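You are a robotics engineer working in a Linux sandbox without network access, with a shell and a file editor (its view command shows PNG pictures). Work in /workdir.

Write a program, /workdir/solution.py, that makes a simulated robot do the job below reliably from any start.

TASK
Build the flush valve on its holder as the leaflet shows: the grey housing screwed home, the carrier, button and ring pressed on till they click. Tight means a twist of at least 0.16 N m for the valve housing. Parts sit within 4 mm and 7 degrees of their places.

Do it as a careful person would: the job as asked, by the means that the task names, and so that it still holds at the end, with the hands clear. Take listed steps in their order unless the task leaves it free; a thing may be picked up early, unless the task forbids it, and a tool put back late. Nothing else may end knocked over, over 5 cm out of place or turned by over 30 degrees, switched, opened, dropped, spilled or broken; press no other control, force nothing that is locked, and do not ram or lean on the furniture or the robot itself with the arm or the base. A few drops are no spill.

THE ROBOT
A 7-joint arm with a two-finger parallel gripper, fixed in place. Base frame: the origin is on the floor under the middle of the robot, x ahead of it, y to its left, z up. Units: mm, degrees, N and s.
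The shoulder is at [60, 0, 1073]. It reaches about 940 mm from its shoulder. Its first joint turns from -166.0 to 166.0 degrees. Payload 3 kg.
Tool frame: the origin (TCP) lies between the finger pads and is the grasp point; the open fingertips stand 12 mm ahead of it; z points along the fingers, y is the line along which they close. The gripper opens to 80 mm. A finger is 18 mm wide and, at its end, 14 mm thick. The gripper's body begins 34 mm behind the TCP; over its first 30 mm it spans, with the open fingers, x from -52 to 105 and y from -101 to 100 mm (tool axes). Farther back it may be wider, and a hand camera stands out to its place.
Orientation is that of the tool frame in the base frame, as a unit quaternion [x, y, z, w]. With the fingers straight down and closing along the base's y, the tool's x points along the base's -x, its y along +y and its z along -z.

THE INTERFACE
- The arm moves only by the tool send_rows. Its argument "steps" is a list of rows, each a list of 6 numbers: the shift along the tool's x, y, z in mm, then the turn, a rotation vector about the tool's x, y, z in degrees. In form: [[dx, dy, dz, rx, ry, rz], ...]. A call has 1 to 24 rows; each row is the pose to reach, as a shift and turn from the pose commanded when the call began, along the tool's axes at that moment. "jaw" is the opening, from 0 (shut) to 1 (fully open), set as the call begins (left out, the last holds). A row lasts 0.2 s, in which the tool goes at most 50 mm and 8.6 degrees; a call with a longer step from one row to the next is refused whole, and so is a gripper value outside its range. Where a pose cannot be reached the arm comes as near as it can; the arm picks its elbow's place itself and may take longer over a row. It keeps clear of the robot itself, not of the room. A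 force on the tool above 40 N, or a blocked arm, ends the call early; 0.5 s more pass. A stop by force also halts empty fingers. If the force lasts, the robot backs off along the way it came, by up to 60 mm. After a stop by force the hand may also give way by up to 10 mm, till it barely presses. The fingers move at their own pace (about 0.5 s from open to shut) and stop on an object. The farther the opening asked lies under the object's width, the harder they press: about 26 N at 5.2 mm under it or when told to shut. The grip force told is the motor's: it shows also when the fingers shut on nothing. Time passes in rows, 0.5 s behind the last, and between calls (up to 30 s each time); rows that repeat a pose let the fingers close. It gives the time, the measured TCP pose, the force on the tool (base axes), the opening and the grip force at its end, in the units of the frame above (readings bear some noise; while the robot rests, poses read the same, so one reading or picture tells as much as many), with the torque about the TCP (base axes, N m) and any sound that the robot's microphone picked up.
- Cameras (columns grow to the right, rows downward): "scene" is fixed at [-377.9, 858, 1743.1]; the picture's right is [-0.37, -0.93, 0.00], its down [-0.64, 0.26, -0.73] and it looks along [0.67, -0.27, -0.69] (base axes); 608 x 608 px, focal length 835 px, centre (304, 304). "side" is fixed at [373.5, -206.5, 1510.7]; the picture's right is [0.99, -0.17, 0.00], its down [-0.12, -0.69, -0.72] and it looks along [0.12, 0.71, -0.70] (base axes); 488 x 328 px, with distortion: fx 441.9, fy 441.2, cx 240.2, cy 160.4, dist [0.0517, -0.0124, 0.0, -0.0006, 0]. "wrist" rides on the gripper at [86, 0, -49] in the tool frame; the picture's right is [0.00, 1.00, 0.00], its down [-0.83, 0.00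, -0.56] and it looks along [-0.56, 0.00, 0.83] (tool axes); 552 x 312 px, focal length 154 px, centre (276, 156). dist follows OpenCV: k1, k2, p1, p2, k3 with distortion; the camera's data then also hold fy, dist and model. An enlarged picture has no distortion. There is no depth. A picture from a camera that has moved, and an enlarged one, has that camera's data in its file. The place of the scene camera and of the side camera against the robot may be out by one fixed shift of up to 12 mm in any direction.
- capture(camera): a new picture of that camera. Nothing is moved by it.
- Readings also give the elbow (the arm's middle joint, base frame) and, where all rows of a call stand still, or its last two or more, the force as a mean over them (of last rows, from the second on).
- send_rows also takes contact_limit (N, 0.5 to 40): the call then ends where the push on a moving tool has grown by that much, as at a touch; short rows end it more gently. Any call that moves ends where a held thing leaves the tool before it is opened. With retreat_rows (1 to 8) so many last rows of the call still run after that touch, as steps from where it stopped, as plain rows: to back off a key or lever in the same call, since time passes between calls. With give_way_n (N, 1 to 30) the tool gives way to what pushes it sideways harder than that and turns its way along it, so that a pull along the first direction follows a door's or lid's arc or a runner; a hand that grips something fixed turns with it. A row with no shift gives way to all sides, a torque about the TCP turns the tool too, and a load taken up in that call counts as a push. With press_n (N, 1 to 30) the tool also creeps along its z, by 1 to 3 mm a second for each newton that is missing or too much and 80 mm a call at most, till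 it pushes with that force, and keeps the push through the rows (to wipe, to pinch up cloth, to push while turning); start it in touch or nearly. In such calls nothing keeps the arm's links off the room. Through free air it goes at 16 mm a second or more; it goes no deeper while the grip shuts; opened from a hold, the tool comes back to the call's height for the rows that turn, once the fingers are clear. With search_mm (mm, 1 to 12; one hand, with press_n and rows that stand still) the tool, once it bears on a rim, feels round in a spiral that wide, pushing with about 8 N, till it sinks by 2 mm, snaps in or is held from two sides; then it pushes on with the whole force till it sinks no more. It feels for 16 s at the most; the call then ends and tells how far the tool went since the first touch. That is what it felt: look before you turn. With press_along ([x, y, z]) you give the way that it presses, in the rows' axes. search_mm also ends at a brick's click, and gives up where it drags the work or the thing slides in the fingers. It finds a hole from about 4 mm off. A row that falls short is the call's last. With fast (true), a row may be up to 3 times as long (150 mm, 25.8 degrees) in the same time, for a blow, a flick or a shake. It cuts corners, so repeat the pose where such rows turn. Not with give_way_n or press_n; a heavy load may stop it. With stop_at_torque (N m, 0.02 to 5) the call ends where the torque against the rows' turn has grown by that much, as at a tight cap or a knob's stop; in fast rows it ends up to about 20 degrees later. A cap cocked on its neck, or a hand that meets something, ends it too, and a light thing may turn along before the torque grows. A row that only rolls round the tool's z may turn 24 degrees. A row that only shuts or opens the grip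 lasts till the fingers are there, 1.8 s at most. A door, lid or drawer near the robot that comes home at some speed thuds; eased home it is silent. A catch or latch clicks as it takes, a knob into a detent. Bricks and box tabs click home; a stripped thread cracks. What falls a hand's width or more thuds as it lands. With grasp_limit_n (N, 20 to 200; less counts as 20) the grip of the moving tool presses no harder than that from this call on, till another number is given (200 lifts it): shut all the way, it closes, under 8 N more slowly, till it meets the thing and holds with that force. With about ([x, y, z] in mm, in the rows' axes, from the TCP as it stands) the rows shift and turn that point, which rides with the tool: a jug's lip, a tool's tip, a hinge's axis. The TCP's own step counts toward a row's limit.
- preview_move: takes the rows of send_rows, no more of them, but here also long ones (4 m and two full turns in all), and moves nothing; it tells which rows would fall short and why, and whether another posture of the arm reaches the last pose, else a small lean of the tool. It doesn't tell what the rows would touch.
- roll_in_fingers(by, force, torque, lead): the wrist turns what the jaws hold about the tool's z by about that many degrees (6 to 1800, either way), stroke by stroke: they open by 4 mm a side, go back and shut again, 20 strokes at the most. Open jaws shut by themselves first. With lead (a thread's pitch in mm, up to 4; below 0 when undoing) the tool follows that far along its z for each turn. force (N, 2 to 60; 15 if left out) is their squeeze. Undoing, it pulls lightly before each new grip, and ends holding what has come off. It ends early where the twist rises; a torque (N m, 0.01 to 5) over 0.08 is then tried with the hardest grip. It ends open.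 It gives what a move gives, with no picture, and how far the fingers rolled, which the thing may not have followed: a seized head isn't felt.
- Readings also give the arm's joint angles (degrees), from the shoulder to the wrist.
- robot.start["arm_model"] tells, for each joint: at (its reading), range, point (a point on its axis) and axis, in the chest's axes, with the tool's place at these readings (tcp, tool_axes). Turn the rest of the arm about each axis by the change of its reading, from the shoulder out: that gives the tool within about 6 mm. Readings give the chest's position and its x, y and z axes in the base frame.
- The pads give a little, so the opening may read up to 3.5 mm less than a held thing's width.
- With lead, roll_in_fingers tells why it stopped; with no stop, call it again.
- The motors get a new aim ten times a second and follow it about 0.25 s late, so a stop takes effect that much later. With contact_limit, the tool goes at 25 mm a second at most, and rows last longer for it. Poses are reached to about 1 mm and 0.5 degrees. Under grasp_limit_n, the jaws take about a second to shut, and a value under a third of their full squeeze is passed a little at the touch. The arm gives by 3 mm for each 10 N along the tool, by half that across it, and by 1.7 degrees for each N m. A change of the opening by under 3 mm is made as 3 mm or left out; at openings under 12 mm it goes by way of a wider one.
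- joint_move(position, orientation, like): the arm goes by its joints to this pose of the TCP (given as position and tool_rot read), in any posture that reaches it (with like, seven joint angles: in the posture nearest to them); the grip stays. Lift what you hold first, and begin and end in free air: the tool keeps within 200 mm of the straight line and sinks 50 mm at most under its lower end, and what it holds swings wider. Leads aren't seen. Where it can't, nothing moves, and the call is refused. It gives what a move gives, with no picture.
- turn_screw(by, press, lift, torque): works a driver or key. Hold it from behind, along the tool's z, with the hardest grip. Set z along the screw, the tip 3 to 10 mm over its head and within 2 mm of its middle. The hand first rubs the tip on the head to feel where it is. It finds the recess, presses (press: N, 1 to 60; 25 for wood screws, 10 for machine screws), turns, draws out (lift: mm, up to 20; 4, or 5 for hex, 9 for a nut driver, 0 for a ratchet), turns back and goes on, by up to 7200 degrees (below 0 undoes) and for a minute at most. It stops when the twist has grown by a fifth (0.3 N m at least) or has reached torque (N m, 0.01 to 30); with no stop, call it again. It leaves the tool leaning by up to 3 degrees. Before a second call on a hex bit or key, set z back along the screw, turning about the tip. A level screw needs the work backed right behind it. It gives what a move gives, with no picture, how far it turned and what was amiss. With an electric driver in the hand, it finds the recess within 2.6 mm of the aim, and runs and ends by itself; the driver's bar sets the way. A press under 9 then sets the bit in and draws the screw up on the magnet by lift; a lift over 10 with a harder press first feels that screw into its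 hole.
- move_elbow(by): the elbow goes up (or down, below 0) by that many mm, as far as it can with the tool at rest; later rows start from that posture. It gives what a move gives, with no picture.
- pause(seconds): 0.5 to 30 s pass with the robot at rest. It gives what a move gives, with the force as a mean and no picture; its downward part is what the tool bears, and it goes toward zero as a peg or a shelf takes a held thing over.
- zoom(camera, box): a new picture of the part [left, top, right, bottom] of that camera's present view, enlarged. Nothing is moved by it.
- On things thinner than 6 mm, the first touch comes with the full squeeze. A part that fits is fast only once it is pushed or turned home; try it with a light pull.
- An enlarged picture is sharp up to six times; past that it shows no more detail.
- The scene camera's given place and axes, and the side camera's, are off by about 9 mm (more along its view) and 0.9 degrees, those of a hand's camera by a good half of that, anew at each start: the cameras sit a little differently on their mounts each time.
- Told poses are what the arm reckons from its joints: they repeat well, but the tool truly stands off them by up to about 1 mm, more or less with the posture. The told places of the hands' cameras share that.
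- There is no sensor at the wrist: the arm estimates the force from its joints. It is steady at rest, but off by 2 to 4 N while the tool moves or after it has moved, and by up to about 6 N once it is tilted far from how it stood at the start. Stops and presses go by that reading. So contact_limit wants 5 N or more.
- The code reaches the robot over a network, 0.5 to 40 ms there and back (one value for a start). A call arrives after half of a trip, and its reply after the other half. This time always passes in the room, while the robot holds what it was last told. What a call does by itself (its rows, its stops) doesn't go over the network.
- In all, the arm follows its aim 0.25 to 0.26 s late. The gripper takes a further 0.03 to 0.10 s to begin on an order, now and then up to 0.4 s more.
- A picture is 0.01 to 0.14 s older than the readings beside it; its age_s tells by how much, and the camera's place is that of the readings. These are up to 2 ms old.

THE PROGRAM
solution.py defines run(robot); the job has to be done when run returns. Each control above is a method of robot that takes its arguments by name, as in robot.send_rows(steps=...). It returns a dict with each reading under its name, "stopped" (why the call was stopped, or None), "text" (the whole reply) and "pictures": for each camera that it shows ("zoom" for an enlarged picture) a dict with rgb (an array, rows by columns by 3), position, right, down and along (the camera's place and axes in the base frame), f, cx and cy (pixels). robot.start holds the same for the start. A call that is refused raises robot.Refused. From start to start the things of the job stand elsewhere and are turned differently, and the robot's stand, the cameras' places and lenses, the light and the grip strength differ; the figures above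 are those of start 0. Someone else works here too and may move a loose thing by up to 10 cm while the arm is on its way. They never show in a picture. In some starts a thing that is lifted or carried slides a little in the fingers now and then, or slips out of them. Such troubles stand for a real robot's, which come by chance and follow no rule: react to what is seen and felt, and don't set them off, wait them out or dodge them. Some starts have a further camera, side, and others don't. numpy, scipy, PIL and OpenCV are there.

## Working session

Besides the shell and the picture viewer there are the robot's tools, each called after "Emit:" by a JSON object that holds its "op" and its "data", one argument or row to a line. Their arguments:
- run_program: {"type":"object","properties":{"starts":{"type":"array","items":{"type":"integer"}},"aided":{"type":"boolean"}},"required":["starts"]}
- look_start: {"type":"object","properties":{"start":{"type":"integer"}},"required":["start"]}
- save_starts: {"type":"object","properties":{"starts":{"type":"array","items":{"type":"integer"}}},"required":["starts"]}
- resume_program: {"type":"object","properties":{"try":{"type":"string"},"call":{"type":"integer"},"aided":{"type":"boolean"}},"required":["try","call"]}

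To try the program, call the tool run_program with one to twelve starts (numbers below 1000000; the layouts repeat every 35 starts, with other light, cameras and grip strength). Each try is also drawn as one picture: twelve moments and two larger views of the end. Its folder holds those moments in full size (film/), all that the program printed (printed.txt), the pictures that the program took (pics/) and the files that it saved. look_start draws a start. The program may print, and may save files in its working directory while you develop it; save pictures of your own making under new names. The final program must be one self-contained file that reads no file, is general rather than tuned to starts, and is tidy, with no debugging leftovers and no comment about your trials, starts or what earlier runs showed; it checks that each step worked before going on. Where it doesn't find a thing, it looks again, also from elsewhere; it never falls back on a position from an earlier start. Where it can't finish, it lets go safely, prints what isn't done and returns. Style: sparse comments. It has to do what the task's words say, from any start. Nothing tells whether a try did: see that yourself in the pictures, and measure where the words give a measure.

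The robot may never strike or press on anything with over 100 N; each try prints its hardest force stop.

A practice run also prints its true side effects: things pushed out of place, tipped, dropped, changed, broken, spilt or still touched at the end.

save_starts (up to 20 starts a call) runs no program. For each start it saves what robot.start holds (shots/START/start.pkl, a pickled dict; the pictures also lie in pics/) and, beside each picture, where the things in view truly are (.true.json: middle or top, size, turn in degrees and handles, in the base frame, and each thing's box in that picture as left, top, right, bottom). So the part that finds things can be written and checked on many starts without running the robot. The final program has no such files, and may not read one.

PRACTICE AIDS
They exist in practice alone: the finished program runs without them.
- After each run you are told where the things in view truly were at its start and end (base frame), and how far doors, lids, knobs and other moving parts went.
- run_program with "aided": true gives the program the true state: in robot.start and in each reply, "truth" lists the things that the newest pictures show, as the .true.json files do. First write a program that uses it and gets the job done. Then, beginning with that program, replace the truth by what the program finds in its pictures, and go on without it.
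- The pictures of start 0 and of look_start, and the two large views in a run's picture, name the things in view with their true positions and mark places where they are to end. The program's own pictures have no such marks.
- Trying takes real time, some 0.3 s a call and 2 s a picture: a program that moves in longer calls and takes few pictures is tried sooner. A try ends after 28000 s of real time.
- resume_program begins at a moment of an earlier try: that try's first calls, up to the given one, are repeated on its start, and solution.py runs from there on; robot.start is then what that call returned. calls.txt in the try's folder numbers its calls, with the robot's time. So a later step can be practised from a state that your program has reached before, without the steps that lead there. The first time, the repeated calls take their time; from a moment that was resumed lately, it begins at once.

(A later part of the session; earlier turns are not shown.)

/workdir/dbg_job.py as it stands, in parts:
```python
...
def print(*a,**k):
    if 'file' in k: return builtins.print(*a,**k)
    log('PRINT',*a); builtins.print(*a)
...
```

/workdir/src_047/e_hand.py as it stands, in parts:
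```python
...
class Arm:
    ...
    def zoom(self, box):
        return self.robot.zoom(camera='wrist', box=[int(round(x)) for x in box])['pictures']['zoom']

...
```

View /workdir/runs/048_start303/film.png

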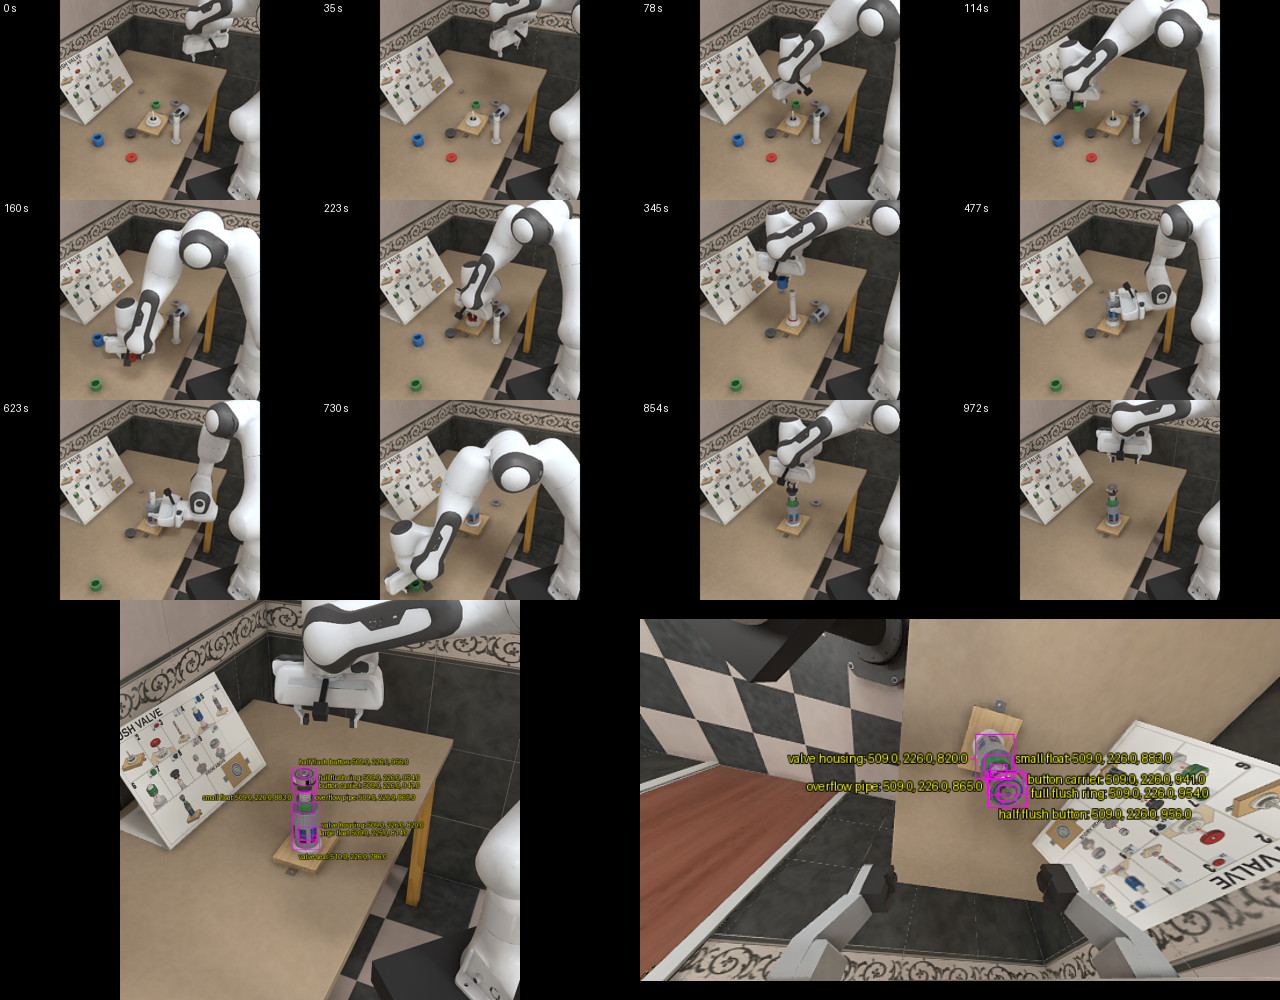

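```bash
cd /workdir; python3 - <<'E'
L=[l.split() for l in open('runs/048_start303/calls.txt')]
t=0;out=[]
for n,s,_,k in L:
    d=float(s)-t;t=float(s)
    if int(n)%25==1: out.append(f'\n#{n}@{t:.0f}:')
    out.append({'send_rows':'','pause':'p','zoom':'z','capture':'c','joint_move':'j'}[k]+('%.1f'%d if k!='zoom' else ''))
print(' '.join(out))
E
```

```text
#1@1: 0.8 1.3 p1.0 c0.1 z z z z z z 1.6 1.7 j1.1 p1.0 z 0.9 3.0 0.7 p1.0 z 0.9 3.0 2.9 0.7 p1.1 
#26@23: z 0.9 2.9 p1.0 z 1.1 3.0 2.9 1.3 p1.0 c0.1 z z z z z z 0.8 3.3 j2.2 p1.0 c0.0 z z z 
#51@45: z z z 11.1 3.0 0.9 p1.1 z 1.1 1.9 0.9 p1.0 z 1.1 2.1 0.9 p1.1 z 1.3 2.7 0.9 p1.0 z 1.1 2.9 
#76@83: j1.2 0.7 1.1 p1.1 z 4.6 0.9 2.1 1.2 p1.0 c0.0 p1.1 z 0.8 2.9 p1.0 z 0.7 0.8 0.7 0.7 1.6 p1.1 1.5 p1.0 
#101@109: z 2.0 3.0 2.9 j1.0 0.9 1.5 p1.0 z 3.8 0.7 0.7 0.8 0.7 p1.0 1.2 1.1 1.1 1.1 1.2 1.1 1.1 1.2 1.1 1.1 
#126@142: 1.1 1.2 1.5 1.5 4.0 1.7 1.1 p1.1 c0.0 p1.0 z 0.7 3.0 p1.0 z 0.8 1.6 p1.0 1.6 p1.0 z 2.1 2.7 j1.3 1.0 
#151@174: p1.0 z 0.8 0.7 0.8 0.7 z 1.0 0.9 0.7 p1.0 1.2 1.1 1.1 1.1 1.2 1.1 1.1 1.1 1.2 1.1 1.1 1.2 1.1 1.1 
#176@197: 1.1 1.2 1.1 1.1 1.2 1.1 1.1 1.2 1.1 1.1 1.1 1.2 1.1 1.1 1.2 1.1 1.1 1.2 1.1 1.1 1.1 1.2 1.1 1.1 1.1 
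#201@226: 1.2 1.1 1.1 1.6 1.1 2.5 p1.1 z 1.2 0.7 0.7 0.8 0.7 p1.0 5.4 1.9 1.1 1.1 1.2 1.1 1.1 1.2 1.1 1.1 1.1 
#226@258: 1.2 1.1 1.1 1.2 2.3 2.1 0.9 1.6 0.7 p1.0 c0.0 p1.1 z 0.8 2.9 p1.0 z 0.7 0.9 0.7 0.7 1.7 p1.0 1.5 p1.0 
#251@284: z 1.4 2.2 p1.0 z 1.0 0.8 0.7 0.7 z 1.0 0.7 0.8 0.7 p1.0 4.1 1.2 1.1 1.1 1.2 1.1 1.1 1.2 1.1 1.1 
#276@311: 1.1 1.2 1.7 1.1 2.2 p1.0 z 1.5 0.9 2.1 j1.1 1.3 p1.0 c0.1 p1.0 z 0.8 3.0 p1.0 z 0.8 0.7 0.7 0.8 1.1 
#301@338: p1.0 1.5 p1.1 z 2.0 2.9 0.9 p1.0 z 0.8 z 1.0 0.7 p1.1 5.3 2.7 1.1 1.2 1.1 1.1 1.2 0.9 1.1 2.6 p1.0 
#326@370: z 2.0 1.0 3.0 j1.3 3.1 j1.3 1.3 p1.1 c0.0 p1.0 z 0.8 3.9 p1.0 z 0.8 1.6 p1.1 1.5 p1.0 z 4.0 3.2 3.2 
#351@410: 2.3 0.7 p1.1 z 0.9 0.7 0.7 0.8 0.9 0.7 0.8 0.7 5.3 5.2 0.7 0.7 0.7 0.8 p1.0 1.1 1.1 1.2 1.1 1.1 1.2 
#376@440: 1.1 1.1 1.1 1.2 1.1 1.1 1.2 1.1 1.1 1.2 1.1 1.1 1.1 1.2 1.1 1.1 1.2 1.1 1.1 1.2 1.1 1.1 1.1 1.2 1.1 
#401@468: 1.1 1.1 1.2 1.1 1.1 1.2 1.1 p1.0 1.2 1.1 1.1 1.1 1.2 1.1 1.1 1.1 1.2 1.1 1.1 1.2 1.1 1.1 1.6 1.1 4.1 
#426@500: 1.4 2.4 0.9 3.2 p1.1 z 0.9 0.7 0.7 0.8 2.0 p1.0 4.1 1.4 1.1 3.5 p1.1 z 0.9 0.7 0.7 0.7 1.8 p1.0 4.5 
#451@537: 2.1 1.1 3.5 p1.1 z 0.9 0.7 0.7 0.7 2.1 p1.0 4.1 1.2 0.9 3.3 p1.0 z 1.0 0.7 0.8 0.7 1.7 p1.0 4.2 1.5 
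#476@572: 1.2 3.5 p1.0 z 0.9 2.2 p1.1 4.1 1.5 1.2 3.5 p1.0 z 0.8 0.8 0.7 0.7 2.3 p1.0 4.2 1.5 1.2 3.3 p1.0 z 
#501@611: 0.9 0.7 0.7 0.7 2.3 p1.0 4.1 1.1 1.2 3.5 p1.0 z 0.8 2.1 p1.0 4.1 1.1 1.2 3.3 p1.0 z 0.9 0.7 0.7 0.7 
#526@647: 2.3 p1.0 4.1 1.6 0.9 3.5 p1.1 z 0.9 0.7 0.7 0.7 1.6 p1.0 5.3 1.2 1.1 3.5 p1.1 z 0.8 0.8 0.7 1.7 p1.1 
#551@686: 3.1 1.1 1.2 2.0 p1.0 z 0.8 0.7 0.8 0.7 2.2 p1.1 2.2 1.1 1.1 1.4 p1.0 z 4.3 1.6 2.1 2.9 j1.3 1.8 j1.8 
#576@722: 1.9 p1.0 z 0.8 2.9 p1.1 z 0.8 0.7 0.7 0.7 1.7 p1.0 1.5 p1.1 z 1.7 2.9 j1.2 2.3 p1.0 z 0.8 0.7 0.8 
#601@748: 0.7 z 1.0 0.7 0.8 0.7 p1.0 5.3 1.4 1.1 1.1 1.2 1.1 1.1 1.1 1.6 2.5 p1.0 z 2.0 0.9 1.1 1.4 p1.0 z 
#626@778: 0.8 2.9 p1.1 z 0.7 0.8 0.7 0.7 1.2 p1.0 1.5 p1.0 z 2.8 1.7 p1.0 z 1.0 z 1.0 0.7 0.8 p1.0 1.1 1.2 
#651@803: 1.1 1.1 1.1 1.2 1.1 1.1 1.2 1.1 1.1 1.1 1.2 1.1 1.1 1.2 1.0 1.1 1.2 0.9 1.5 p1.1 z 1.6 0.8 2.6 p1.1 
#676@831: z 0.7 3.0 p1.0 z 0.8 0.7 0.7 0.8 1.1 p1.0 1.6 p1.0 z 1.0 2.9 1.7 p1.0 z 0.7 0.8 0.7 0.7 z 1.0 
#701@854: 0.7 0.8 0.7 p1.0 1.2 1.1 1.1 1.1 1.2 1.1 1.1 1.2 1.1 1.1 1.1 1.2 1.1 1.1 1.2 1.1 1.2 1.1 1.1 1.2 1.7 
#726@882: p1.0 z 1.4 0.7 p1.1 3.3 1.1 1.2 1.1 1.1 1.2 1.1 1.1 1.1 1.2 1.1 1.1 1.2 1.3 1.9 1.0 1.7 1.5 p1.0 z 
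#751@912: 0.8 2.9 p1.1 z 0.8 0.7 0.7 0.8 1.1 p1.0 1.5 p1.1 z 2.9 2.5 p1.0 z 0.9 0.7 0.7 0.8 z 1.0 0.7 0.7 
#776@936: 0.7 p1.1 1.1 1.1 1.2 1.1 1.1 1.1 1.2 1.1 1.1 1.2 1.1 1.1 1.1 1.2 1.1 1.1 1.2 1.1 1.1 1.2 1.1 1.1 1.6 
#801@964: 1.1 1.7 p1.0 z p1.1 0.7 1.0 0.7 1.4
```

```bash
cd /workdir; cat > solution.py <<'E'
def run(robot):
    print(robot.start['text'][:700])
E
```

```text
(no output)
```

Emit:
{"op": "resume_program", "data": {
  "try": "048_start303",
  "call": 425
}}

```text
start 303: the program ran to its end; ended at 499 s after 0 calls; force stops 0; side effects: none; picture: runs/049_start303/film.png
truly, at the start (base frame, mm): valve seal middle [349.0, 381.0, 744.0], turned 122.0 degrees; overflow pipe middle [371.0, 168.0, 815.0], turned -134.0 degrees; large float middle [485.0, 494.0, 760.0], turned 123.0 degrees; small float middle [638.0, 167.0, 753.0], turned 71.0 degrees; valve housing middle [507.0, 94.0, 769.0], turned 32.0 degrees; button carrier middle [479.0, 347.0, 757.0], turned 113.0 degrees; half flush button middle [789.0, 199.0, 749.0], turned -7.0 degrees; full flush ring middle [621.0, 60.0, 746.0], turned -8.0 degrees
truly, at the end (base frame, mm): valve seal middle [510.0, 227.0, 786.0], turned 85.0 degrees; overflow pipe middle [509.0, 226.0, 865.0], turned -147.0 degrees; large float middle [509.0, 226.0, 814.0], turned 71.0 degrees; small float middle [260.0, 545.0, 753.0], turned 80.0 degrees; valve housing middle [509.0, 226.0, 824.0], turned 171.0 degrees; button carrier middle [479.0, 347.0, 757.0], turned 113.0 degrees; half flush button middle [789.0, 199.0, 749.0], turned -7.0 degrees; full flush ring middle [621.0, 60.0, 746.0], turned -8.0 degrees; flush valve leaflet middle [837.0, 435.0, 873.0],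 turned -49.0 degrees
t: 498.5
position: [491.7, 159.9, 850.2]
tool_rot: [0.561, 0.431, 0.561, -0.43]
force: [0.3, -2.0, -1.9]
wrist_torque: [0.16, 0.2, 0.11]
width: 79.8
finger_force: 0.0
joint angles: [1.6, 30.3, -7.0, 141.6, 101.0, 92.0, 8.6]
elbow: [290.1, -3.9, 1304.2]
joints allow a turn about the tool's z of: [110.0, -220.0]
chest position: [0.0, -0.1, 1073.0]
chest axes: [[1.0, 0.0, 0.0], [0.0, 1.0, 0.0], [0.0, 0.0, 1.0]]
```

Emit:
{"op": "resume_program", "data": {
  "try": "048_start303",
  "call": 568
}}

```text
start 303: the program ran to its end; ended at 704 s after 0 calls; force stops 0; side effects: none; picture: runs/050_start303/film.png
truly, at the start (base frame, mm): valve seal middle [349.0, 381.0, 744.0], turned 122.0 degrees; overflow pipe middle [371.0, 168.0, 815.0], turned -134.0 degrees; large float middle [485.0, 494.0, 760.0], turned 123.0 degrees; small float middle [638.0, 167.0, 753.0], turned 71.0 degrees; valve housing middle [507.0, 94.0, 769.0], turned 32.0 degrees; button carrier middle [479.0, 347.0, 757.0], turned 113.0 degrees; half flush button middle [789.0, 199.0, 749.0], turned -7.0 degrees; full flush ring middle [621.0, 60.0, 746.0], turned -8.0 degrees
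truly, at the end (base frame, mm): valve seal middle [510.0, 227.0, 786.0], turned 85.0 degrees; overflow pipe middle [509.0, 226.0, 865.0], turned -147.0 degrees; large float middle [509.0, 226.0, 814.0], turned 71.0 degrees; small float middle [260.0, 545.0, 753.0], turned 80.0 degrees; valve housing middle [509.0, 226.0, 820.0], turned 171.0 degrees; button carrier middle [479.0, 347.0, 757.0], turned 113.0 degrees; half flush button middle [789.0, 199.0, 749.0], turned -7.0 degrees; full flush ring middle [621.0, 60.0, 746.0], turned -8.0 degrees; flush valve leaflet middle [837.0, 435.0, 873.0], turned -49.0 degrees
1.79 times; it has an f, cx and cy of its own
```

Emit:
{"op": "resume_program", "data": {
  "try": "048_start303",
  "call": 744
}}

```text
start 303: the program ran to its end; ended at 904 s after 0 calls; force stops 2, the hardest at 78 N; side effects: none; picture: runs/051_start303/film.png
truly, at the start (base frame, mm): valve seal middle [349.0, 381.0, 744.0], turned 122.0 degrees; overflow pipe middle [371.0, 168.0, 815.0], turned -134.0 degrees; large float middle [485.0, 494.0, 760.0], turned 123.0 degrees; small float middle [638.0, 167.0, 753.0], turned 71.0 degrees; valve housing middle [507.0, 94.0, 769.0], turned 32.0 degrees; button carrier middle [479.0, 347.0, 757.0], turned 113.0 degrees; half flush button middle [789.0, 199.0, 749.0], turned -7.0 degrees; full flush ring middle [621.0, 60.0, 746.0], turned -8.0 degrees
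truly, at the end (base frame, mm): valve seal middle [510.0, 226.0, 786.0], turned 86.0 degrees; overflow pipe middle [509.0, 226.0, 865.0], turned -146.0 degrees; large float middle [509.0, 225.0, 814.0], turned 72.0 degrees; small float middle [510.0, 226.0, 883.0], turned 9.0 degrees; valve housing middle [509.0, 226.0, 820.0], turned 171.0 degrees; button carrier middle [509.0, 226.0, 941.0], turned 106.0 degrees; half flush button middle [509.0, 226.0, 956.0], turned -19.0 degrees; full flush ring middle [621.0, 60.0, 746.0], turned -8.0 degrees; flush valve leaflet middle [837.0, 435.0, 873.0], turned -49.0 degrees
t: 903.6
position: [509.8, 225.6, 1004.3]
tool_rot: [0.384, 0.923, -0.003, 0.0]
force: [-1.3, 1.4, -2.7]
wrist_torque: [-0.17, -0.02, 0.1]
width: 0.0
finger_force: 25.0
joint angles: [29.2, -2.7, -2.5, 132.3, -0.4, 50.7, 72.2]
elbow: [120.1, 30.1, 1393.2]
joints allow a turn about the tool's z of: [40.0, -280.0]
chest position: [0.0, -0.1, 1073.0]
chest axes: [[1.0, 0.0, 0.0], [0.0, 1.0, 0.0], [0.0, 0.0, 1.0]]
stops so far: 2, the hardest at 78 N
```

Emit:
{"op": "resume_program", "data": {
  "try": "048_start303",
  "call": 668
}}

```text
start 303: the program ran to its end; ended at 822 s after 0 calls; force stops 1, the hardest at 40 N; side effects: none; picture: runs/052_start303/film.png
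truly, at the start (base frame, mm): valve seal middle [349.0, 381.0, 744.0], turned 122.0 degrees; overflow pipe middle [371.0, 168.0, 815.0], turned -134.0 degrees; large float middle [485.0, 494.0, 760.0], turned 123.0 degrees; small float middle [638.0, 167.0, 753.0], turned 71.0 degrees; valve housing middle [507.0, 94.0, 769.0], turned 32.0 degrees; button carrier middle [479.0, 347.0, 757.0], turned 113.0 degrees; half flush button middle [789.0, 199.0, 749.0], turned -7.0 degrees; full flush ring middle [621.0, 60.0, 746.0], turned -8.0 degrees
truly, at the end (base frame, mm): valve seal middle [510.0, 227.0, 786.0], turned 85.0 degrees; overflow pipe middle [509.0, 226.0, 865.0], turned -147.0 degrees; large float middle [509.0, 225.0, 814.0], turned 72.0 degrees; small float middle [509.0, 226.0, 883.0], turned 9.0 degrees; valve housing middle [509.0, 226.0, 820.0], turned 171.0 degrees; button carrier middle [509.0, 226.0, 941.0], turned 104.0 degrees; half flush button middle [789.0, 199.0, 749.0], turned -7.0 degrees; full flush ring middle [621.0, 60.0, 746.0], turned -8.0 degrees; flush valve leaflet middle [837.0, 435.0, 873.0], turned -49.0 degrees
t: 821.9
position: [508.9, 226.8, 964.9]
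tool_rot: [0.38, 0.924, -0.009, 0.03]
force: [-1.9, -1.1, -0.1]
mean force: [-1.81, -1.1, -0.11]
wrist_torque: [-0.06, 0.0, -0.05]
width: 33.8
finger_force: 0.1
joint angles: [33.9, 0.2, -6.4, 135.8, -4.9, 42.5, 75.8]
elbow: [134.1, 39.1, 1389.0]
joints allow a turn about the tool's z of: [40.0, -280.0]
chest position: [0.0, -0.1, 1073.0]
chest axes: [[1.0, 0.0, 0.0], [0.0, 1.0, 0.0], [0.0, 0.0, 1.0]]
stops so far: 1, the hardest at 40 N
```

Emit:
{"op": "resume_program", "data": {
  "try": "048_start303",
  "call": 721
}}

```text
start 303: the program ran to its end; ended at 876 s after 0 calls; force stops 1, the hardest at 78 N; side effects: fv head is still touched; fv half is still touched; picture: runs/053_start303/film.png
truly, at the start (base frame, mm): valve seal middle [349.0, 381.0, 744.0], turned 122.0 degrees; overflow pipe middle [371.0, 168.0, 815.0], turned -134.0 degrees; large float middle [485.0, 494.0, 760.0], turned 123.0 degrees; small float middle [638.0, 167.0, 753.0], turned 71.0 degrees; valve housing middle [507.0, 94.0, 769.0], turned 32.0 degrees; button carrier middle [479.0, 347.0, 757.0], turned 113.0 degrees; half flush button middle [789.0, 199.0, 749.0], turned -7.0 degrees; full flush ring middle [621.0, 60.0, 746.0], turned -8.0 degrees
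truly, at the end (base frame, mm): valve seal middle [510.0, 226.0, 786.0], turned 86.0 degrees; overflow pipe middle [510.0, 226.0, 865.0], turned -146.0 degrees; large float middle [509.0, 225.0, 814.0], turned 72.0 degrees; small float middle [510.0, 226.0, 883.0], turned 9.0 degrees; valve housing middle [509.0, 226.0, 820.0], turned 171.0 degrees; button carrier middle [510.0, 227.0, 941.0], turned 106.0 degrees; half flush button middle [511.0, 227.0, 958.0], turned -17.0 degrees; full flush ring middle [621.0, 60.0, 746.0], turned -8.0 degrees; flush valve leaflet middle [837.0, 435.0, 873.0], turned -49.0 degrees
t: 876.1
position: [511.0, 227.2, 961.1]
tool_rot: [0.384, 0.923, 0.002, -0.005]
force: [-0.3, 1.1, -1.1]
mean force: [-0.08, -0.27, 18.28]
wrist_torque: [-0.05, 0.01, 0.06]
width: 22.1
finger_force: 32.4
joint angles: [29.9, 1.6, -3.3, 134.3, 0.9, 44.4, 71.2]
elbow: [141.1, 41.1, 1387.0]
joints allow a turn about the tool's z of: [40.0, -280.0]
chest position: [-0.1, -0.1, 1073.0]
chest axes: [[1.0, 0.0, 0.0001], [0.0, 1.0, 0.0001], [-0.0001, -0.0001, 1.0]]
stops so far: 2, the hardest at 78 N
stopped in row 3: the force on the tool passed its limit at 78 N (the readings are from after the stop); the commanded pose is now the measured one
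```

Emit:
{"op": "resume_program", "data": {
  "try": "048_start303",
  "call": 743
}}

```text
start 303: the program ran to its end; ended at 902 s after 0 calls; force stops 1, the hardest at 78 N; side effects: fv half is still touched; picture: runs/054_start303/film.png
truly, at the start (base frame, mm): valve seal middle [349.0, 381.0, 744.0], turned 122.0 degrees; overflow pipe middle [371.0, 168.0, 815.0], turned -134.0 degrees; large float middle [485.0, 494.0, 760.0], turned 123.0 degrees; small float middle [638.0, 167.0, 753.0], turned 71.0 degrees; valve housing middle [507.0, 94.0, 769.0], turned 32.0 degrees; button carrier middle [479.0, 347.0, 757.0], turned 113.0 degrees; half flush button middle [789.0, 199.0, 749.0], turned -7.0 degrees; full flush ring middle [621.0, 60.0, 746.0], turned -8.0 degrees
truly, at the end (base frame, mm): valve seal middle [510.0, 226.0, 786.0], turned 86.0 degrees; overflow pipe middle [509.0, 226.0, 865.0], turned -146.0 degrees; large float middle [509.0, 225.0, 814.0], turned 72.0 degrees; small float middle [510.0, 226.0, 883.0], turned 9.0 degrees; valve housing middle [509.0, 226.0, 820.0], turned 171.0 degrees; button carrier middle [509.0, 226.0, 941.0], turned 106.0 degrees; half flush button middle [509.0, 226.0, 956.0], turned -19.0 degrees; full flush ring middle [621.0, 60.0, 746.0], turned -8.0 degrees; flush valve leaflet middle [837.0, 435.0, 873.0], turned -49.0 degrees
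t: 902.3
position: [510.7, 226.3, 977.6]
tool_rot: [0.384, 0.923, -0.001, 0.002]
force: [-0.6, -1.0, 9.6]
mean force: [-0.7, -1.16, 9.72]
wrist_torque: [0.07, 0.02, -0.01]
width: 0.0
finger_force: 25.5
joint angles: [29.4, -0.2, -2.7, 133.8, -0.3, 46.4, 72.1]
elbow: [133.1, 36.1, 1389.0]
joints allow a turn about the tool's z of: [40.0, -280.0]
chest position: [-0.2, -0.2, 1073.0]
chest axes: [[1.0, 0.0, 0.0002], [0.0, 1.0, 0.0001], [-0.0002, -0.0001, 1.0]]
stops so far: 2, the hardest at 78 N
```

```bash
cd /workdir; cat > solution.py <<'E'
import numpy as np
from scipy.spatial.transform import Rotation
def show(r): print(r['t'],r['position'],r['force'],r.get('mean force'),r['wrist_torque'],r['width'],r['finger_force'],r.get('heard'),(r.get('stopped') or '')[:70])
def run(robot):
    r=robot.start; show(r)
    for k in range(14):
        R=Rotation.from_quat(r['tool_rot']).as_matrix()
        r=robot.send_rows(steps=[[*map(float,R.T@[0,0,-1.5]),0,0,0]]*3); show(r)
        if r['stopped'] or r.get('heard') or r['mean force'][2]>28: break
E
```

```text
(no output)
```

Emit:
{"op": "resume_program", "data": {
  "try": "048_start303",
  "call": 710
}}

```text
start 303: the program ran to its end; ended at 876 s after 11 calls; force stops 1, the hardest at 58 N; side effects: fv half is still touched; picture: runs/055_start303/film.png
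truly, at the start (base frame, mm): valve seal middle [349.0, 381.0, 744.0], turned 122.0 degrees; overflow pipe middle [371.0, 168.0, 815.0], turned -134.0 degrees; large float middle [485.0, 494.0, 760.0], turned 123.0 degrees; small float middle [638.0, 167.0, 753.0], turned 71.0 degrees; valve housing middle [507.0, 94.0, 769.0], turned 32.0 degrees; button carrier middle [479.0, 347.0, 757.0], turned 113.0 degrees; half flush button middle [789.0, 199.0, 749.0], turned -7.0 degrees; full flush ring middle [621.0, 60.0, 746.0], turned -8.0 degrees
truly, at the end (base frame, mm): valve seal middle [510.0, 226.0, 786.0], turned 86.0 degrees; overflow pipe middle [509.0, 226.0, 865.0], turned -146.0 degrees; large float middle [509.0, 225.0, 814.0], turned 73.0 degrees; small float middle [510.0, 226.0, 883.0], turned 9.0 degrees; valve housing middle [509.0, 226.0, 820.0], turned 171.0 degrees; button carrier middle [509.0, 226.0, 941.0], turned 105.0 degrees; half flush button middle [510.0, 227.0, 958.0], turned -17.0 degrees; full flush ring middle [621.0, 60.0, 746.0], turned -8.0 degrees; flush valve leaflet middle [837.0, 435.0, 873.0], turned -49.0 degrees
863.6 [509.1, 226.5, 968.0] [-0.4, 0.1, 1.0] [-0.42, 0.06, 1.03] [-0.02, 0.14, 0.06] 22.1 32.5 None 
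864.7 [509.1, 226.5, 965.6] [0.1, 1.4, 0.1] [-0.31, 1.34, 0.32] [-0.17, 0.15, 0.1] 22.1 32.3 None 
865.9 [508.9, 226.5, 964.7] [-0.9, 2.8, -0.1] [-0.71, 2.77, -0.2] [-0.21, 0.12, 0.13] 22.1 32.3 None 
867.0 [509.0, 226.7, 964.3] [0.0, 3.3, 2.5] [0.02, 3.21, 2.09] [-0.23, 0.13, 0.13] 22.1 32.1 None 
868.1 [508.9, 227.0, 963.7] [-0.2, 1.8, 4.9] [-0.05, 2.13, 4.78] [-0.14, -0.01, 0.1] 22.1 32.4 None 
869.2 [509.5, 227.0, 963.0] [-1.4, -0.8, 8.3] [-1.33, -0.71, 8.39] [0.04, -0.01, 0.2] 22.1 32.4 None 
870.4 [509.5, 227.1, 963.0] [-1.1, -1.3, 9.8] [-1.08, -1.17, 9.67] [0.04, -0.03, 0.19] 22.1 31.7 None 
871.5 [509.7, 227.3, 962.8] [-1.7, -1.6, 13.7] [-1.74, -1.6, 13.62] [0.02, -0.01, 0.19] 22.1 32.4 None 
872.6 [510.0, 227.3, 962.7] [-2.1, 0.0, 11.8] [-1.98, 0.02, 13.24] [-0.15, 0.0, 0.11] 22.1 31.8 None 
873.8 [510.1, 226.9, 962.4] [-2.8, 0.5, 15.5] [-2.88, 0.49, 15.49] [-0.13, 0.03, 0.1] 22.1 31.8 None 
874.9 [510.0, 226.9, 961.3] [-3.0, 1.6, 16.8] [-3.17, 1.57, 17.26] [-0.24, -0.04, 0.02] 22.1 31.9 None 
875.9 [510.5, 226.9, 960.9] [-0.1, 1.9, 1.7] [-2.91, -0.77, 23.49] [-0.28, 0.21, 0.01] 21.8 32.2 None stopped in row 3: the force on the tool passed its limit at 58 N (the
```

Emit:
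{"op": "resume_program", "data": {
  "try": "048_start303",
  "call": 655
}}

```text
start 303: the program ran to its end; ended at 819 s after 10 calls; force stops 1, the hardest at 40 N; side effects: fv head is still touched; picture: runs/056_start303/film.png
truly, at the start (base frame, mm): valve seal middle [349.0, 381.0, 744.0], turned 122.0 degrees; overflow pipe middle [371.0, 168.0, 815.0], turned -134.0 degrees; large float middle [485.0, 494.0, 760.0], turned 123.0 degrees; small float middle [638.0, 167.0, 753.0], turned 71.0 degrees; valve housing middle [507.0, 94.0, 769.0], turned 32.0 degrees; button carrier middle [479.0, 347.0, 757.0], turned 113.0 degrees; half flush button middle [789.0, 199.0, 749.0], turned -7.0 degrees; full flush ring middle [621.0, 60.0, 746.0], turned -8.0 degrees
truly, at the end (base frame, mm): valve seal middle [510.0, 227.0, 786.0], turned 85.0 degrees; overflow pipe middle [509.0, 226.0, 865.0], turned -147.0 degrees; large float middle [509.0, 225.0, 814.0], turned 71.0 degrees; small float middle [509.0, 226.0, 883.0], turned 9.0 degrees; valve housing middle [509.0, 226.0, 820.0], turned 171.0 degrees; button carrier middle [509.0, 226.0, 941.0], turned 104.0 degrees; half flush button middle [789.0, 199.0, 749.0], turned -7.0 degrees; full flush ring middle [621.0, 60.0, 746.0], turned -8.0 degrees; flush valve leaflet middle [837.0, 435.0, 873.0], turned -49.0 degrees
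807.5 [509.8, 226.2, 971.4] [0.2, 0.0, 0.2] [0.32, 0.03, 0.17] [-0.23, 0.07, 0.09] 9.0 32.5 None 
808.6 [509.8, 226.4, 970.5] [0.4, -0.1, 1.0] [0.39, -0.08, 1.24] [-0.19, -0.01, 0.05] 9.0 32.3 None 
809.8 [509.7, 226.7, 969.7] [-0.8, 0.0, 3.1] [-0.88, 0.09, 3.02] [-0.14, -0.08, 0.0] 9.0 32.3 None 
810.9 [509.5, 226.6, 967.1] [-1.1, -1.4, 1.3] [-0.87, -1.03, 1.43] [0.13, -0.15, 0.19] 9.0 32.1 None 
812.0 [509.3, 226.5, 966.7] [-2.2, -1.1, 4.6] [-2.11, -1.18, 3.64] [0.16, -0.22, 0.11] 9.0 32.0 None 
813.1 [509.0, 226.5, 966.4] [-2.0, 0.7, 7.4] [-2.12, 0.27, 7.07] [-0.01, -0.2, 0.11] 9.0 32.4 None 
814.3 [509.1, 226.6, 965.6] [-1.2, -0.6, 9.9] [-1.08, -0.79, 9.12] [-0.01, -0.04, 0.13] 9.0 31.7 None 
815.4 [509.3, 226.7, 965.1] [-1.3, -0.3, 11.4] [-1.32, -0.55, 10.71] [-0.04, 0.05, 0.12] 9.0 31.9 None 
816.5 [509.7, 227.2, 964.8] [-2.3, -1.0, 14.0] [-2.1, -0.4, 13.07] [-0.02, 0.04, 0.09] 9.0 31.8 None 
817.7 [509.7, 227.0, 964.5] [-3.3, -0.1, 15.9] [-3.29, -0.23, 15.71] [-0.06, -0.04, 0.09] 9.0 32.0 None 
818.7 [509.0, 226.7, 961.1] [0.8, 1.4, -0.2] [-2.65, 1.6, 13.41] [-0.21, 0.2, -0.02] 8.8 31.9 snap stopped in row 3: the force on the tool passed its limit at 40 N (the
```

```bash
cd /workdir; cat > solution.py <<'E'
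import numpy as np
from scipy.spatial.transform import Rotation
def show(r): print(r['t'],r['position'],r['force'],r.get('mean force'),r['wrist_torque'],r['width'],r.get('heard'),(r.get('stopped') or '')[:70])
def run(robot):
    r=robot.start; show(r)
    for k in range(40):
        R=Rotation.from_quat(r['tool_rot']).as_matrix()
        r=robot.send_rows(steps=[[*map(float,R.T@[0,0,-0.6]),0,0,0]]*3); show(r)
        if r['stopped'] or r.get('heard') or r['mean force'][2]>29: break
    robot.zoom(camera='wrist',box=[226,140,326,240])
E
```

```text
(no output)
```

Emit:
{"op": "resume_program", "data": {
  "try": "048_start303",
  "call": 710
}}

```text
start 303: the program ran to its end; ended at 895 s after 29 calls; force stops 0; side effects: fv head is still touched; fv half is still touched; picture: runs/057_start303/film.png
truly, at the start (base frame, mm): valve seal middle [349.0, 381.0, 744.0], turned 122.0 degrees; overflow pipe middle [371.0, 168.0, 815.0], turned -134.0 degrees; large float middle [485.0, 494.0, 760.0], turned 123.0 degrees; small float middle [638.0, 167.0, 753.0], turned 71.0 degrees; valve housing middle [507.0, 94.0, 769.0], turned 32.0 degrees; button carrier middle [479.0, 347.0, 757.0], turned 113.0 degrees; half flush button middle [789.0, 199.0, 749.0], turned -7.0 degrees; full flush ring middle [621.0, 60.0, 746.0], turned -8.0 degrees
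truly, at the end (base frame, mm): valve seal middle [510.0, 226.0, 786.0], turned 86.0 degrees; overflow pipe middle [509.0, 227.0, 865.0], turned -146.0 degrees; large float middle [509.0, 226.0, 814.0], turned 73.0 degrees; small float middle [509.0, 226.0, 883.0], turned 9.0 degrees; valve housing middle [509.0, 226.0, 820.0], turned 171.0 degrees; button carrier middle [509.0, 227.0, 941.0], turned 105.0 degrees; half flush button middle [509.0, 227.0, 957.0], turned -18.0 degrees; full flush ring middle [621.0, 60.0, 746.0], turned -8.0 degrees; flush valve leaflet middle [837.0, 435.0, 873.0], turned -49.0 degrees
 [-0.3, 1.5, 0.6] [-0.31, 1.56, 0.54] [-0.17, 0.09, 0.15] 22.1 None 
868.1 [509.0, 226.7, 965.1] [-0.7, 2.0, 0.5] [-0.61, 1.89, 0.53] [-0.15, 0.08, 0.2] 22.1 None 
869.2 [509.0, 226.8, 965.1] [-0.7, 2.1, 0.5] [-0.68, 2.07, 0.53] [-0.17, 0.11, 0.21] 22.1 None 
870.4 [509.0, 226.8, 964.6] [0.9, 2.0, 0.2] [0.86, 1.99, 0.01] [-0.17, 0.24, 0.19] 22.1 None 
871.5 [509.1, 226.6, 964.2] [0.8, 2.0, 1.1] [0.8, 1.97, 1.21] [-0.2, 0.24, 0.19] 22.1 None 
872.6 [509.1, 226.6, 964.2] [0.7, 2.0, 1.2] [0.79, 2.02, 1.22] [-0.18, 0.22, 0.2] 22.1 None 
873.8 [509.3, 226.7, 963.8] [-1.2, 1.0, 3.1] [-1.26, 0.89, 3.07] [-0.17, 0.05, 0.17] 22.1 None 
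874.9 [509.3, 226.7, 963.7] [-1.3, 0.6, 3.2] [-1.42, 0.62, 3.23] [-0.12, 0.07, 0.17] 22.1 None 
876.0 [509.1, 227.0, 963.5] [0.2, 0.7, 5.1] [0.45, 0.73, 4.99] [-0.17, 0.16, 0.16] 22.1 None 
877.1 [509.1, 227.0, 963.6] [0.2, 0.6, 5.1] [0.21, 0.7, 5.0] [-0.18, 0.18, 0.16] 22.1 None 
878.3 [509.5, 227.0, 963.1] [-1.7, 0.1, 7.4] [-1.39, 0.18, 6.96] [-0.16, 0.09, 0.13] 22.1 None 
879.4 [509.5, 226.9, 963.1] [-1.5, 0.1, 6.8] [-1.48, 0.07, 6.85] [-0.16, 0.09, 0.12] 22.1 None 
880.5 [509.4, 227.1, 963.0] [-1.2, -0.2, 7.5] [-1.06, -0.29, 7.68] [-0.17, 0.08, 0.13] 22.1 None 
881.7 [509.3, 226.9, 963.0] [-1.3, -1.2, 11.1] [-1.22, -0.93, 11.14] [-0.04, 0.04, 0.13] 22.1 None 
882.8 [509.3, 226.9, 962.9] [-1.3, -1.4, 11.3] [-1.36, -1.37, 11.26] [-0.03, 0.05, 0.13] 22.1 None 
883.9 [509.4, 227.1, 962.9] [-1.7, -1.6, 13.3] [-1.69, -1.6, 13.37] [-0.03, 0.07, 0.12] 22.1 None 
885.0 [509.6, 227.0, 962.8] [-1.8, 0.0, 16.0] [-1.73, -0.7, 15.64] [-0.23, 0.1, 0.21] 22.1 None 
886.2 [509.6, 227.0, 962.8] [-1.8, -0.1, 15.6] [-1.88, -0.1, 15.57] [-0.22, 0.09, 0.21] 22.1 None 
887.3 [509.7, 227.0, 962.7] [-2.8, 0.2, 16.8] [-2.63, -0.09, 16.98] [-0.21, 0.02, 0.16] 22.1 None 
888.4 [509.7, 226.9, 962.7] [-2.5, 0.1, 16.7] [-2.67, 0.05, 16.73] [-0.19, 0.05, 0.17] 22.1 None 
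889.6 [509.8, 226.7, 962.6] [-2.9, 0.2, 18.2] [-2.89, 0.22, 18.39] [-0.17, 0.03, 0.15] 22.1 None 
890.7 [510.3, 227.5, 962.2] [-3.4, -0.2, 18.6] [-3.03, -0.03, 18.41] [-0.16, -0.07, 0.12] 22.1 None 
891.8 [510.5, 227.2, 960.9] [-4.0, -1.0, 18.6] [-4.13, -0.93, 19.23] [-0.09, -0.19, 0.08] 22.1 None 
893.0 [510.4, 227.2, 960.6] [-4.0, -1.0, 18.2] [-4.0, -0.97, 18.21] [-0.09, -0.18, 0.09] 21.8 None 
894.1 [510.4, 227.1, 960.5] [-4.3, -0.8, 19.5] [-4.27, -0.83, 19.6] [-0.08, -0.19, 0.08] 21.8 None 
895.2 [509.8, 227.0, 960.2] [-3.9, -2.2, 21.9] [-3.62, -1.91, 21.53] [-0.11, -0.37, 0.08] 22.1 snap
```

Emit:
{"op": "resume_program", "data": {
  "try": "048_start303",
  "call": 655
}}

```text
start 303: the program ran to its end; ended at 834 s after 24 calls; force stops 0; side effects: fv head is still touched; picture: runs/058_start303/film.png
truly, at the start (base frame, mm): valve seal middle [349.0, 381.0, 744.0], turned 122.0 degrees; overflow pipe middle [371.0, 168.0, 815.0], turned -134.0 degrees; large float middle [485.0, 494.0, 760.0], turned 123.0 degrees; small float middle [638.0, 167.0, 753.0], turned 71.0 degrees; valve housing middle [507.0, 94.0, 769.0], turned 32.0 degrees; button carrier middle [479.0, 347.0, 757.0], turned 113.0 degrees; half flush button middle [789.0, 199.0, 749.0], turned -7.0 degrees; full flush ring middle [621.0, 60.0, 746.0], turned -8.0 degrees
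truly, at the end (base frame, mm): valve seal middle [510.0, 227.0, 786.0], turned 85.0 degrees; overflow pipe middle [510.0, 226.0, 865.0], turned -147.0 degrees; large float middle [509.0, 226.0, 814.0], turned 71.0 degrees; small float middle [510.0, 225.0, 883.0], turned 9.0 degrees; valve housing middle [509.0, 226.0, 820.0], turned 171.0 degrees; button carrier middle [510.0, 226.0, 942.0], turned 104.0 degrees; half flush button middle [789.0, 199.0, 749.0], turned -7.0 degrees; full flush ring middle [621.0, 60.0, 746.0], turned -8.0 degrees; flush valve leaflet middle [837.0, 435.0, 873.0], turned -49.0 degrees
807.5 [509.8, 226.2, 971.4] [0.2, 0.0, 0.2] [0.32, 0.03, 0.17] [-0.23, 0.07, 0.09] 9.0 None 
808.6 [509.8, 226.3, 971.2] [0.3, 0.2, 0.8] [0.31, 0.17, 0.74] [-0.22, 0.07, 0.08] 9.0 None 
809.8 [509.7, 226.6, 970.4] [-0.1, 0.2, 2.0] [-0.13, 0.3, 1.95] [-0.22, 0.08, 0.04] 9.0 None 
810.9 [509.7, 226.6, 970.3] [-0.1, 0.2, 1.7] [-0.1, 0.28, 1.89] [-0.23, 0.1, 0.04] 9.0 None 
812.0 [509.7, 226.8, 969.9] [-0.5, 0.1, 3.0] [-0.28, 0.06, 3.01] [-0.24, 0.12, 0.05] 9.0 None 
813.1 [509.3, 226.0, 969.6] [-1.6, 1.2, 3.3] [-1.53, 1.16, 3.29] [-0.23, 0.02, 0.04] 9.0 None 
814.3 [509.3, 226.4, 969.5] [-1.8, 1.1, 3.5] [-1.8, 1.12, 3.47] [-0.25, 0.0, 0.05] 9.0 None 
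815.4 [509.1, 226.5, 967.3] [-1.3, 0.3, 2.6] [-1.29, 0.45, 2.55] [-0.11, -0.01, 0.1] 9.0 None 
816.5 [509.1, 226.5, 967.3] [-1.3, 0.3, 2.7] [-1.36, 0.34, 2.6] [-0.11, -0.02, 0.1] 9.0 None 
817.7 [509.8, 226.5, 966.9] [-2.7, 1.7, 4.5] [-2.56, 1.61, 4.31] [-0.14, -0.06, 0.08] 9.0 None 
818.8 [509.4, 226.0, 966.8] [-0.8, 2.8, 4.9] [-0.83, 2.77, 4.88] [-0.18, 0.1, 0.07] 9.0 None 
819.9 [509.5, 226.4, 966.5] [-0.3, 2.5, 7.3] [-0.42, 2.5, 7.23] [-0.16, 0.13, 0.09] 9.0 None 
821.0 [509.5, 226.4, 966.5] [-0.4, 2.4, 7.4] [-0.34, 2.49, 7.28] [-0.15, 0.1, 0.1] 9.0 None 
822.2 [509.4, 226.4, 966.4] [-0.4, 2.5, 7.4] [-0.44, 2.56, 7.25] [-0.14, 0.12, 0.08] 9.0 None 
823.3 [509.3, 226.3, 965.9] [-1.2, 1.9, 8.7] [-1.0, 1.88, 8.68] [0.08, -0.04, 0.06] 8.8 None 
824.4 [509.6, 226.5, 965.7] [-1.4, 3.3, 8.4] [-2.08, 3.05, 8.02] [-0.12, 0.02, 0.05] 9.0 None 
825.6 [509.6, 226.4, 965.7] [-1.5, 3.3, 8.4] [-1.48, 3.3, 8.3] [-0.13, 0.0, 0.05] 9.0 None 
826.7 [509.4, 226.4, 965.3] [-1.6, 3.3, 10.2] [-1.65, 3.34, 10.24] [-0.1, -0.04, 0.12] 9.0 None 
827.8 [509.5, 226.5, 965.1] [-2.0, 1.5, 10.8] [-2.07, 2.25, 10.86] [0.05, 0.06, 0.08] 9.0 None 
829.0 [509.9, 226.4, 964.8] [-3.4, 2.2, 12.1] [-3.45, 2.11, 12.26] [0.02, 0.16, 0.11] 9.0 None 
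830.1 [509.7, 226.4, 964.8] [-2.6, 1.8, 12.6] [-2.37, 1.72, 12.67] [0.01, 0.07, 0.12] 9.0 None 
831.2 [509.7, 226.5, 964.6] [-2.6, 1.7, 12.5] [-2.45, 1.72, 12.64] [0.01, 0.05, 0.12] 9.0 None 
832.4 [509.9, 226.3, 962.1] [-1.1, 1.2, 7.1] [-2.21, 2.35, 12.43] [0.22, 0.32, 0.02] 9.0 None 
833.5 [509.9, 226.1, 961.7] [-2.2, 1.9, 6.9] [-2.1, 1.93, 6.7] [0.12, 0.19, 0.0] 9.0 snap
```

Emit:
{"op": "resume_program", "data": {
  "try": "048_start303",
  "call": 716
}}

```text
start 303: the program ran to its end; ended at 895 s after 23 calls; force stops 0; side effects: fv head is still touched; fv half is still touched; picture: runs/059_start303/film.png
truly, at the start (base frame, mm): valve seal middle [349.0, 381.0, 744.0], turned 122.0 degrees; overflow pipe middle [371.0, 168.0, 815.0], turned -134.0 degrees; large float middle [485.0, 494.0, 760.0], turned 123.0 degrees; small float middle [638.0, 167.0, 753.0], turned 71.0 degrees; valve housing middle [507.0, 94.0, 769.0], turned 32.0 degrees; button carrier middle [479.0, 347.0, 757.0], turned 113.0 degrees; half flush button middle [789.0, 199.0, 749.0], turned -7.0 degrees; full flush ring middle [621.0, 60.0, 746.0], turned -8.0 degrees
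truly, at the end (base frame, mm): valve seal middle [510.0, 226.0, 786.0], turned 86.0 degrees; overflow pipe middle [509.0, 227.0, 865.0], turned -146.0 degrees; large float middle [510.0, 226.0, 814.0], turned 73.0 degrees; small float middle [510.0, 226.0, 883.0], turned 9.0 degrees; valve housing middle [509.0, 226.0, 820.0], turned 171.0 degrees; button carrier middle [509.0, 227.0, 940.0], turned 105.0 degrees; half flush button middle [510.0, 227.0, 957.0], turned -17.0 degrees; full flush ring middle [621.0, 60.0, 746.0], turned -8.0 degrees; flush valve leaflet middle [837.0, 435.0, 873.0], turned -49.0 degrees
870.4 [509.5, 227.0, 963.0] [-0.4, -1.0, 11.1] [-0.44, -0.95, 11.2] [-0.03, 0.1, 0.21] 22.1 None 
871.5 [509.5, 227.0, 963.0] [-0.3, -1.0, 11.1] [-0.39, -1.03, 11.12] [-0.04, 0.11, 0.2] 22.1 None 
872.6 [509.6, 227.1, 963.0] [-0.6, -1.2, 12.2] [-0.63, -1.18, 12.13] [-0.04, 0.1, 0.21] 22.1 None 
873.8 [509.9, 227.0, 962.9] [-2.0, -1.2, 12.2] [-1.98, -1.37, 13.03] [-0.1, 0.09, 0.24] 22.1 None 
874.9 [509.8, 226.7, 962.8] [-1.9, -0.3, 12.7] [-2.12, -0.69, 13.27] [-0.09, 0.14, 0.27] 22.1 None 
876.0 [510.0, 227.0, 962.8] [-1.7, -0.7, 13.0] [-1.65, -0.63, 12.97] [-0.14, 0.18, 0.26] 22.1 None 
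877.1 [509.9, 226.8, 962.7] [-2.2, -0.3, 14.9] [-2.18, -0.28, 14.83] [-0.12, 0.21, 0.26] 22.1 None 
878.3 [509.9, 226.8, 962.7] [-2.2, -0.3, 14.6] [-2.12, -0.29, 14.69] [-0.12, 0.21, 0.27] 22.1 None 
879.4 [510.4, 227.3, 962.5] [-2.3, -1.4, 17.4] [-2.33, -1.46, 17.4] [-0.06, 0.18, 0.2] 22.1 None 
880.5 [510.4, 227.3, 962.3] [-2.2, -1.4, 16.8] [-2.22, -1.49, 16.89] [-0.06, 0.17, 0.22] 22.1 None 
881.7 [509.7, 227.0, 960.8] [-2.2, -1.0, 18.0] [-2.35, -1.19, 18.47] [-0.12, 0.08, 0.23] 22.1 None 
882.8 [509.7, 227.0, 960.4] [-1.9, -1.0, 17.5] [-2.02, -1.05, 17.5] [-0.11, 0.09, 0.23] 21.8 None 
883.9 [509.9, 226.9, 960.4] [-2.8, -0.3, 18.7] [-3.04, -0.34, 19.04] [-0.11, 0.1, 0.23] 21.8 None 
885.1 [509.9, 226.9, 960.4] [-3.1, -0.6, 19.3] [-2.85, -0.45, 18.98] [-0.09, 0.11, 0.23] 21.8 None 
886.2 [510.1, 226.6, 960.4] [-2.5, -1.2, 21.1] [-2.33, -1.13, 20.41] [-0.29, 0.16, 0.03] 22.1 None 
887.3 [510.1, 227.1, 960.4] [-2.7, -2.6, 22.9] [-2.56, -2.68, 22.82] [-0.33, 0.13, 0.09] 22.1 None 
888.5 [510.1, 227.1, 960.4] [-2.4, -2.5, 22.6] [-2.47, -2.6, 22.81] [-0.31, 0.14, 0.09] 22.1 None 
889.6 [509.9, 226.8, 960.3] [-2.2, -2.7, 24.4] [-2.15, -2.65, 24.36] [-0.31, 0.16, 0.09] 21.8 None 
890.7 [509.9, 226.9, 960.3] [-2.1, -2.5, 24.3] [-2.12, -2.59, 24.34] [-0.32, 0.17, 0.08] 21.8 None 
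891.8 [509.9, 226.8, 960.3] [-2.5, -2.4, 26.4] [-2.49, -2.45, 26.42] [-0.33, 0.17, 0.08] 21.8 None 
893.0 [509.9, 226.8, 960.3] [-2.4, -2.3, 26.4] [-2.44, -2.34, 26.39] [-0.33, 0.16, 0.08] 21.8 None 
894.1 [509.9, 226.9, 960.3] [-2.6, -2.3, 28.4] [-2.82, -2.34, 28.52] [-0.35, 0.18, 0.09] 21.8 None 
895.2 [510.0, 226.7, 960.1] [-3.3, -2.6, 30.7] [-3.27, -2.54, 30.61] [-0.38, 0.19, 0.07] 21.8 None
```

Emit:
{"op": "resume_program", "data": {
  "try": "048_start303",
  "call": 719
}}

```text
start 303: the program ran to its end; ended at 880 s after 6 calls; force stops 1, the hardest at 41 N; side effects: fv half is still touched; picture: runs/060_start303/film.png
truly, at the start (base frame, mm): valve seal middle [349.0, 381.0, 744.0], turned 122.0 degrees; overflow pipe middle [371.0, 168.0, 815.0], turned -134.0 degrees; large float middle [485.0, 494.0, 760.0], turned 123.0 degrees; small float middle [638.0, 167.0, 753.0], turned 71.0 degrees; valve housing middle [507.0, 94.0, 769.0], turned 32.0 degrees; button carrier middle [479.0, 347.0, 757.0], turned 113.0 degrees; half flush button middle [789.0, 199.0, 749.0], turned -7.0 degrees; full flush ring middle [621.0, 60.0, 746.0], turned -8.0 degrees
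truly, at the end (base frame, mm): valve seal middle [510.0, 226.0, 786.0], turned 86.0 degrees; overflow pipe middle [509.0, 226.0, 865.0], turned -146.0 degrees; large float middle [509.0, 225.0, 814.0], turned 73.0 degrees; small float middle [509.0, 226.0, 883.0], turned 9.0 degrees; valve housing middle [509.0, 226.0, 820.0], turned 171.0 degrees; button carrier middle [510.0, 226.0, 941.0], turned 105.0 degrees; half flush button middle [510.0, 227.0, 958.0], turned -17.0 degrees; full flush ring middle [621.0, 60.0, 746.0], turned -8.0 degrees; flush valve leaflet middle [837.0, 435.0, 873.0], turned -49.0 degrees
873.8 [510.1, 226.8, 962.5] [-1.5, -0.3, 17.5] [-1.57, -0.37, 17.56] [-0.05, 0.13, 0.21] 22.1 None 
874.9 [510.1, 226.7, 962.2] [-1.5, -0.4, 17.1] [-1.49, -0.45, 17.22] [-0.06, 0.13, 0.22] 22.1 None 
876.0 [510.5, 227.4, 961.9] [-0.7, -0.4, 16.4] [-0.71, -0.35, 16.7] [-0.08, 0.21, 0.2] 22.1 None 
877.1 [510.1, 226.9, 961.4] [-2.9, 0.1, 16.4] [-2.76, 0.01, 16.65] [-0.11, 0.07, 0.19] 22.1 None 
878.3 [510.1, 227.0, 960.8] [-2.9, 0.4, 16.3] [-2.94, 0.38, 16.39] [-0.09, 0.07, 0.21] 21.8 None 
879.5 [510.4, 227.2, 961.0] [0.2, 1.5, 1.8] [-3.2, -1.47, 19.5] [-0.25, 0.12, 0.15] 21.8 None stopped in row 3: the force on the tool passed its limit at 41 N (the
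```

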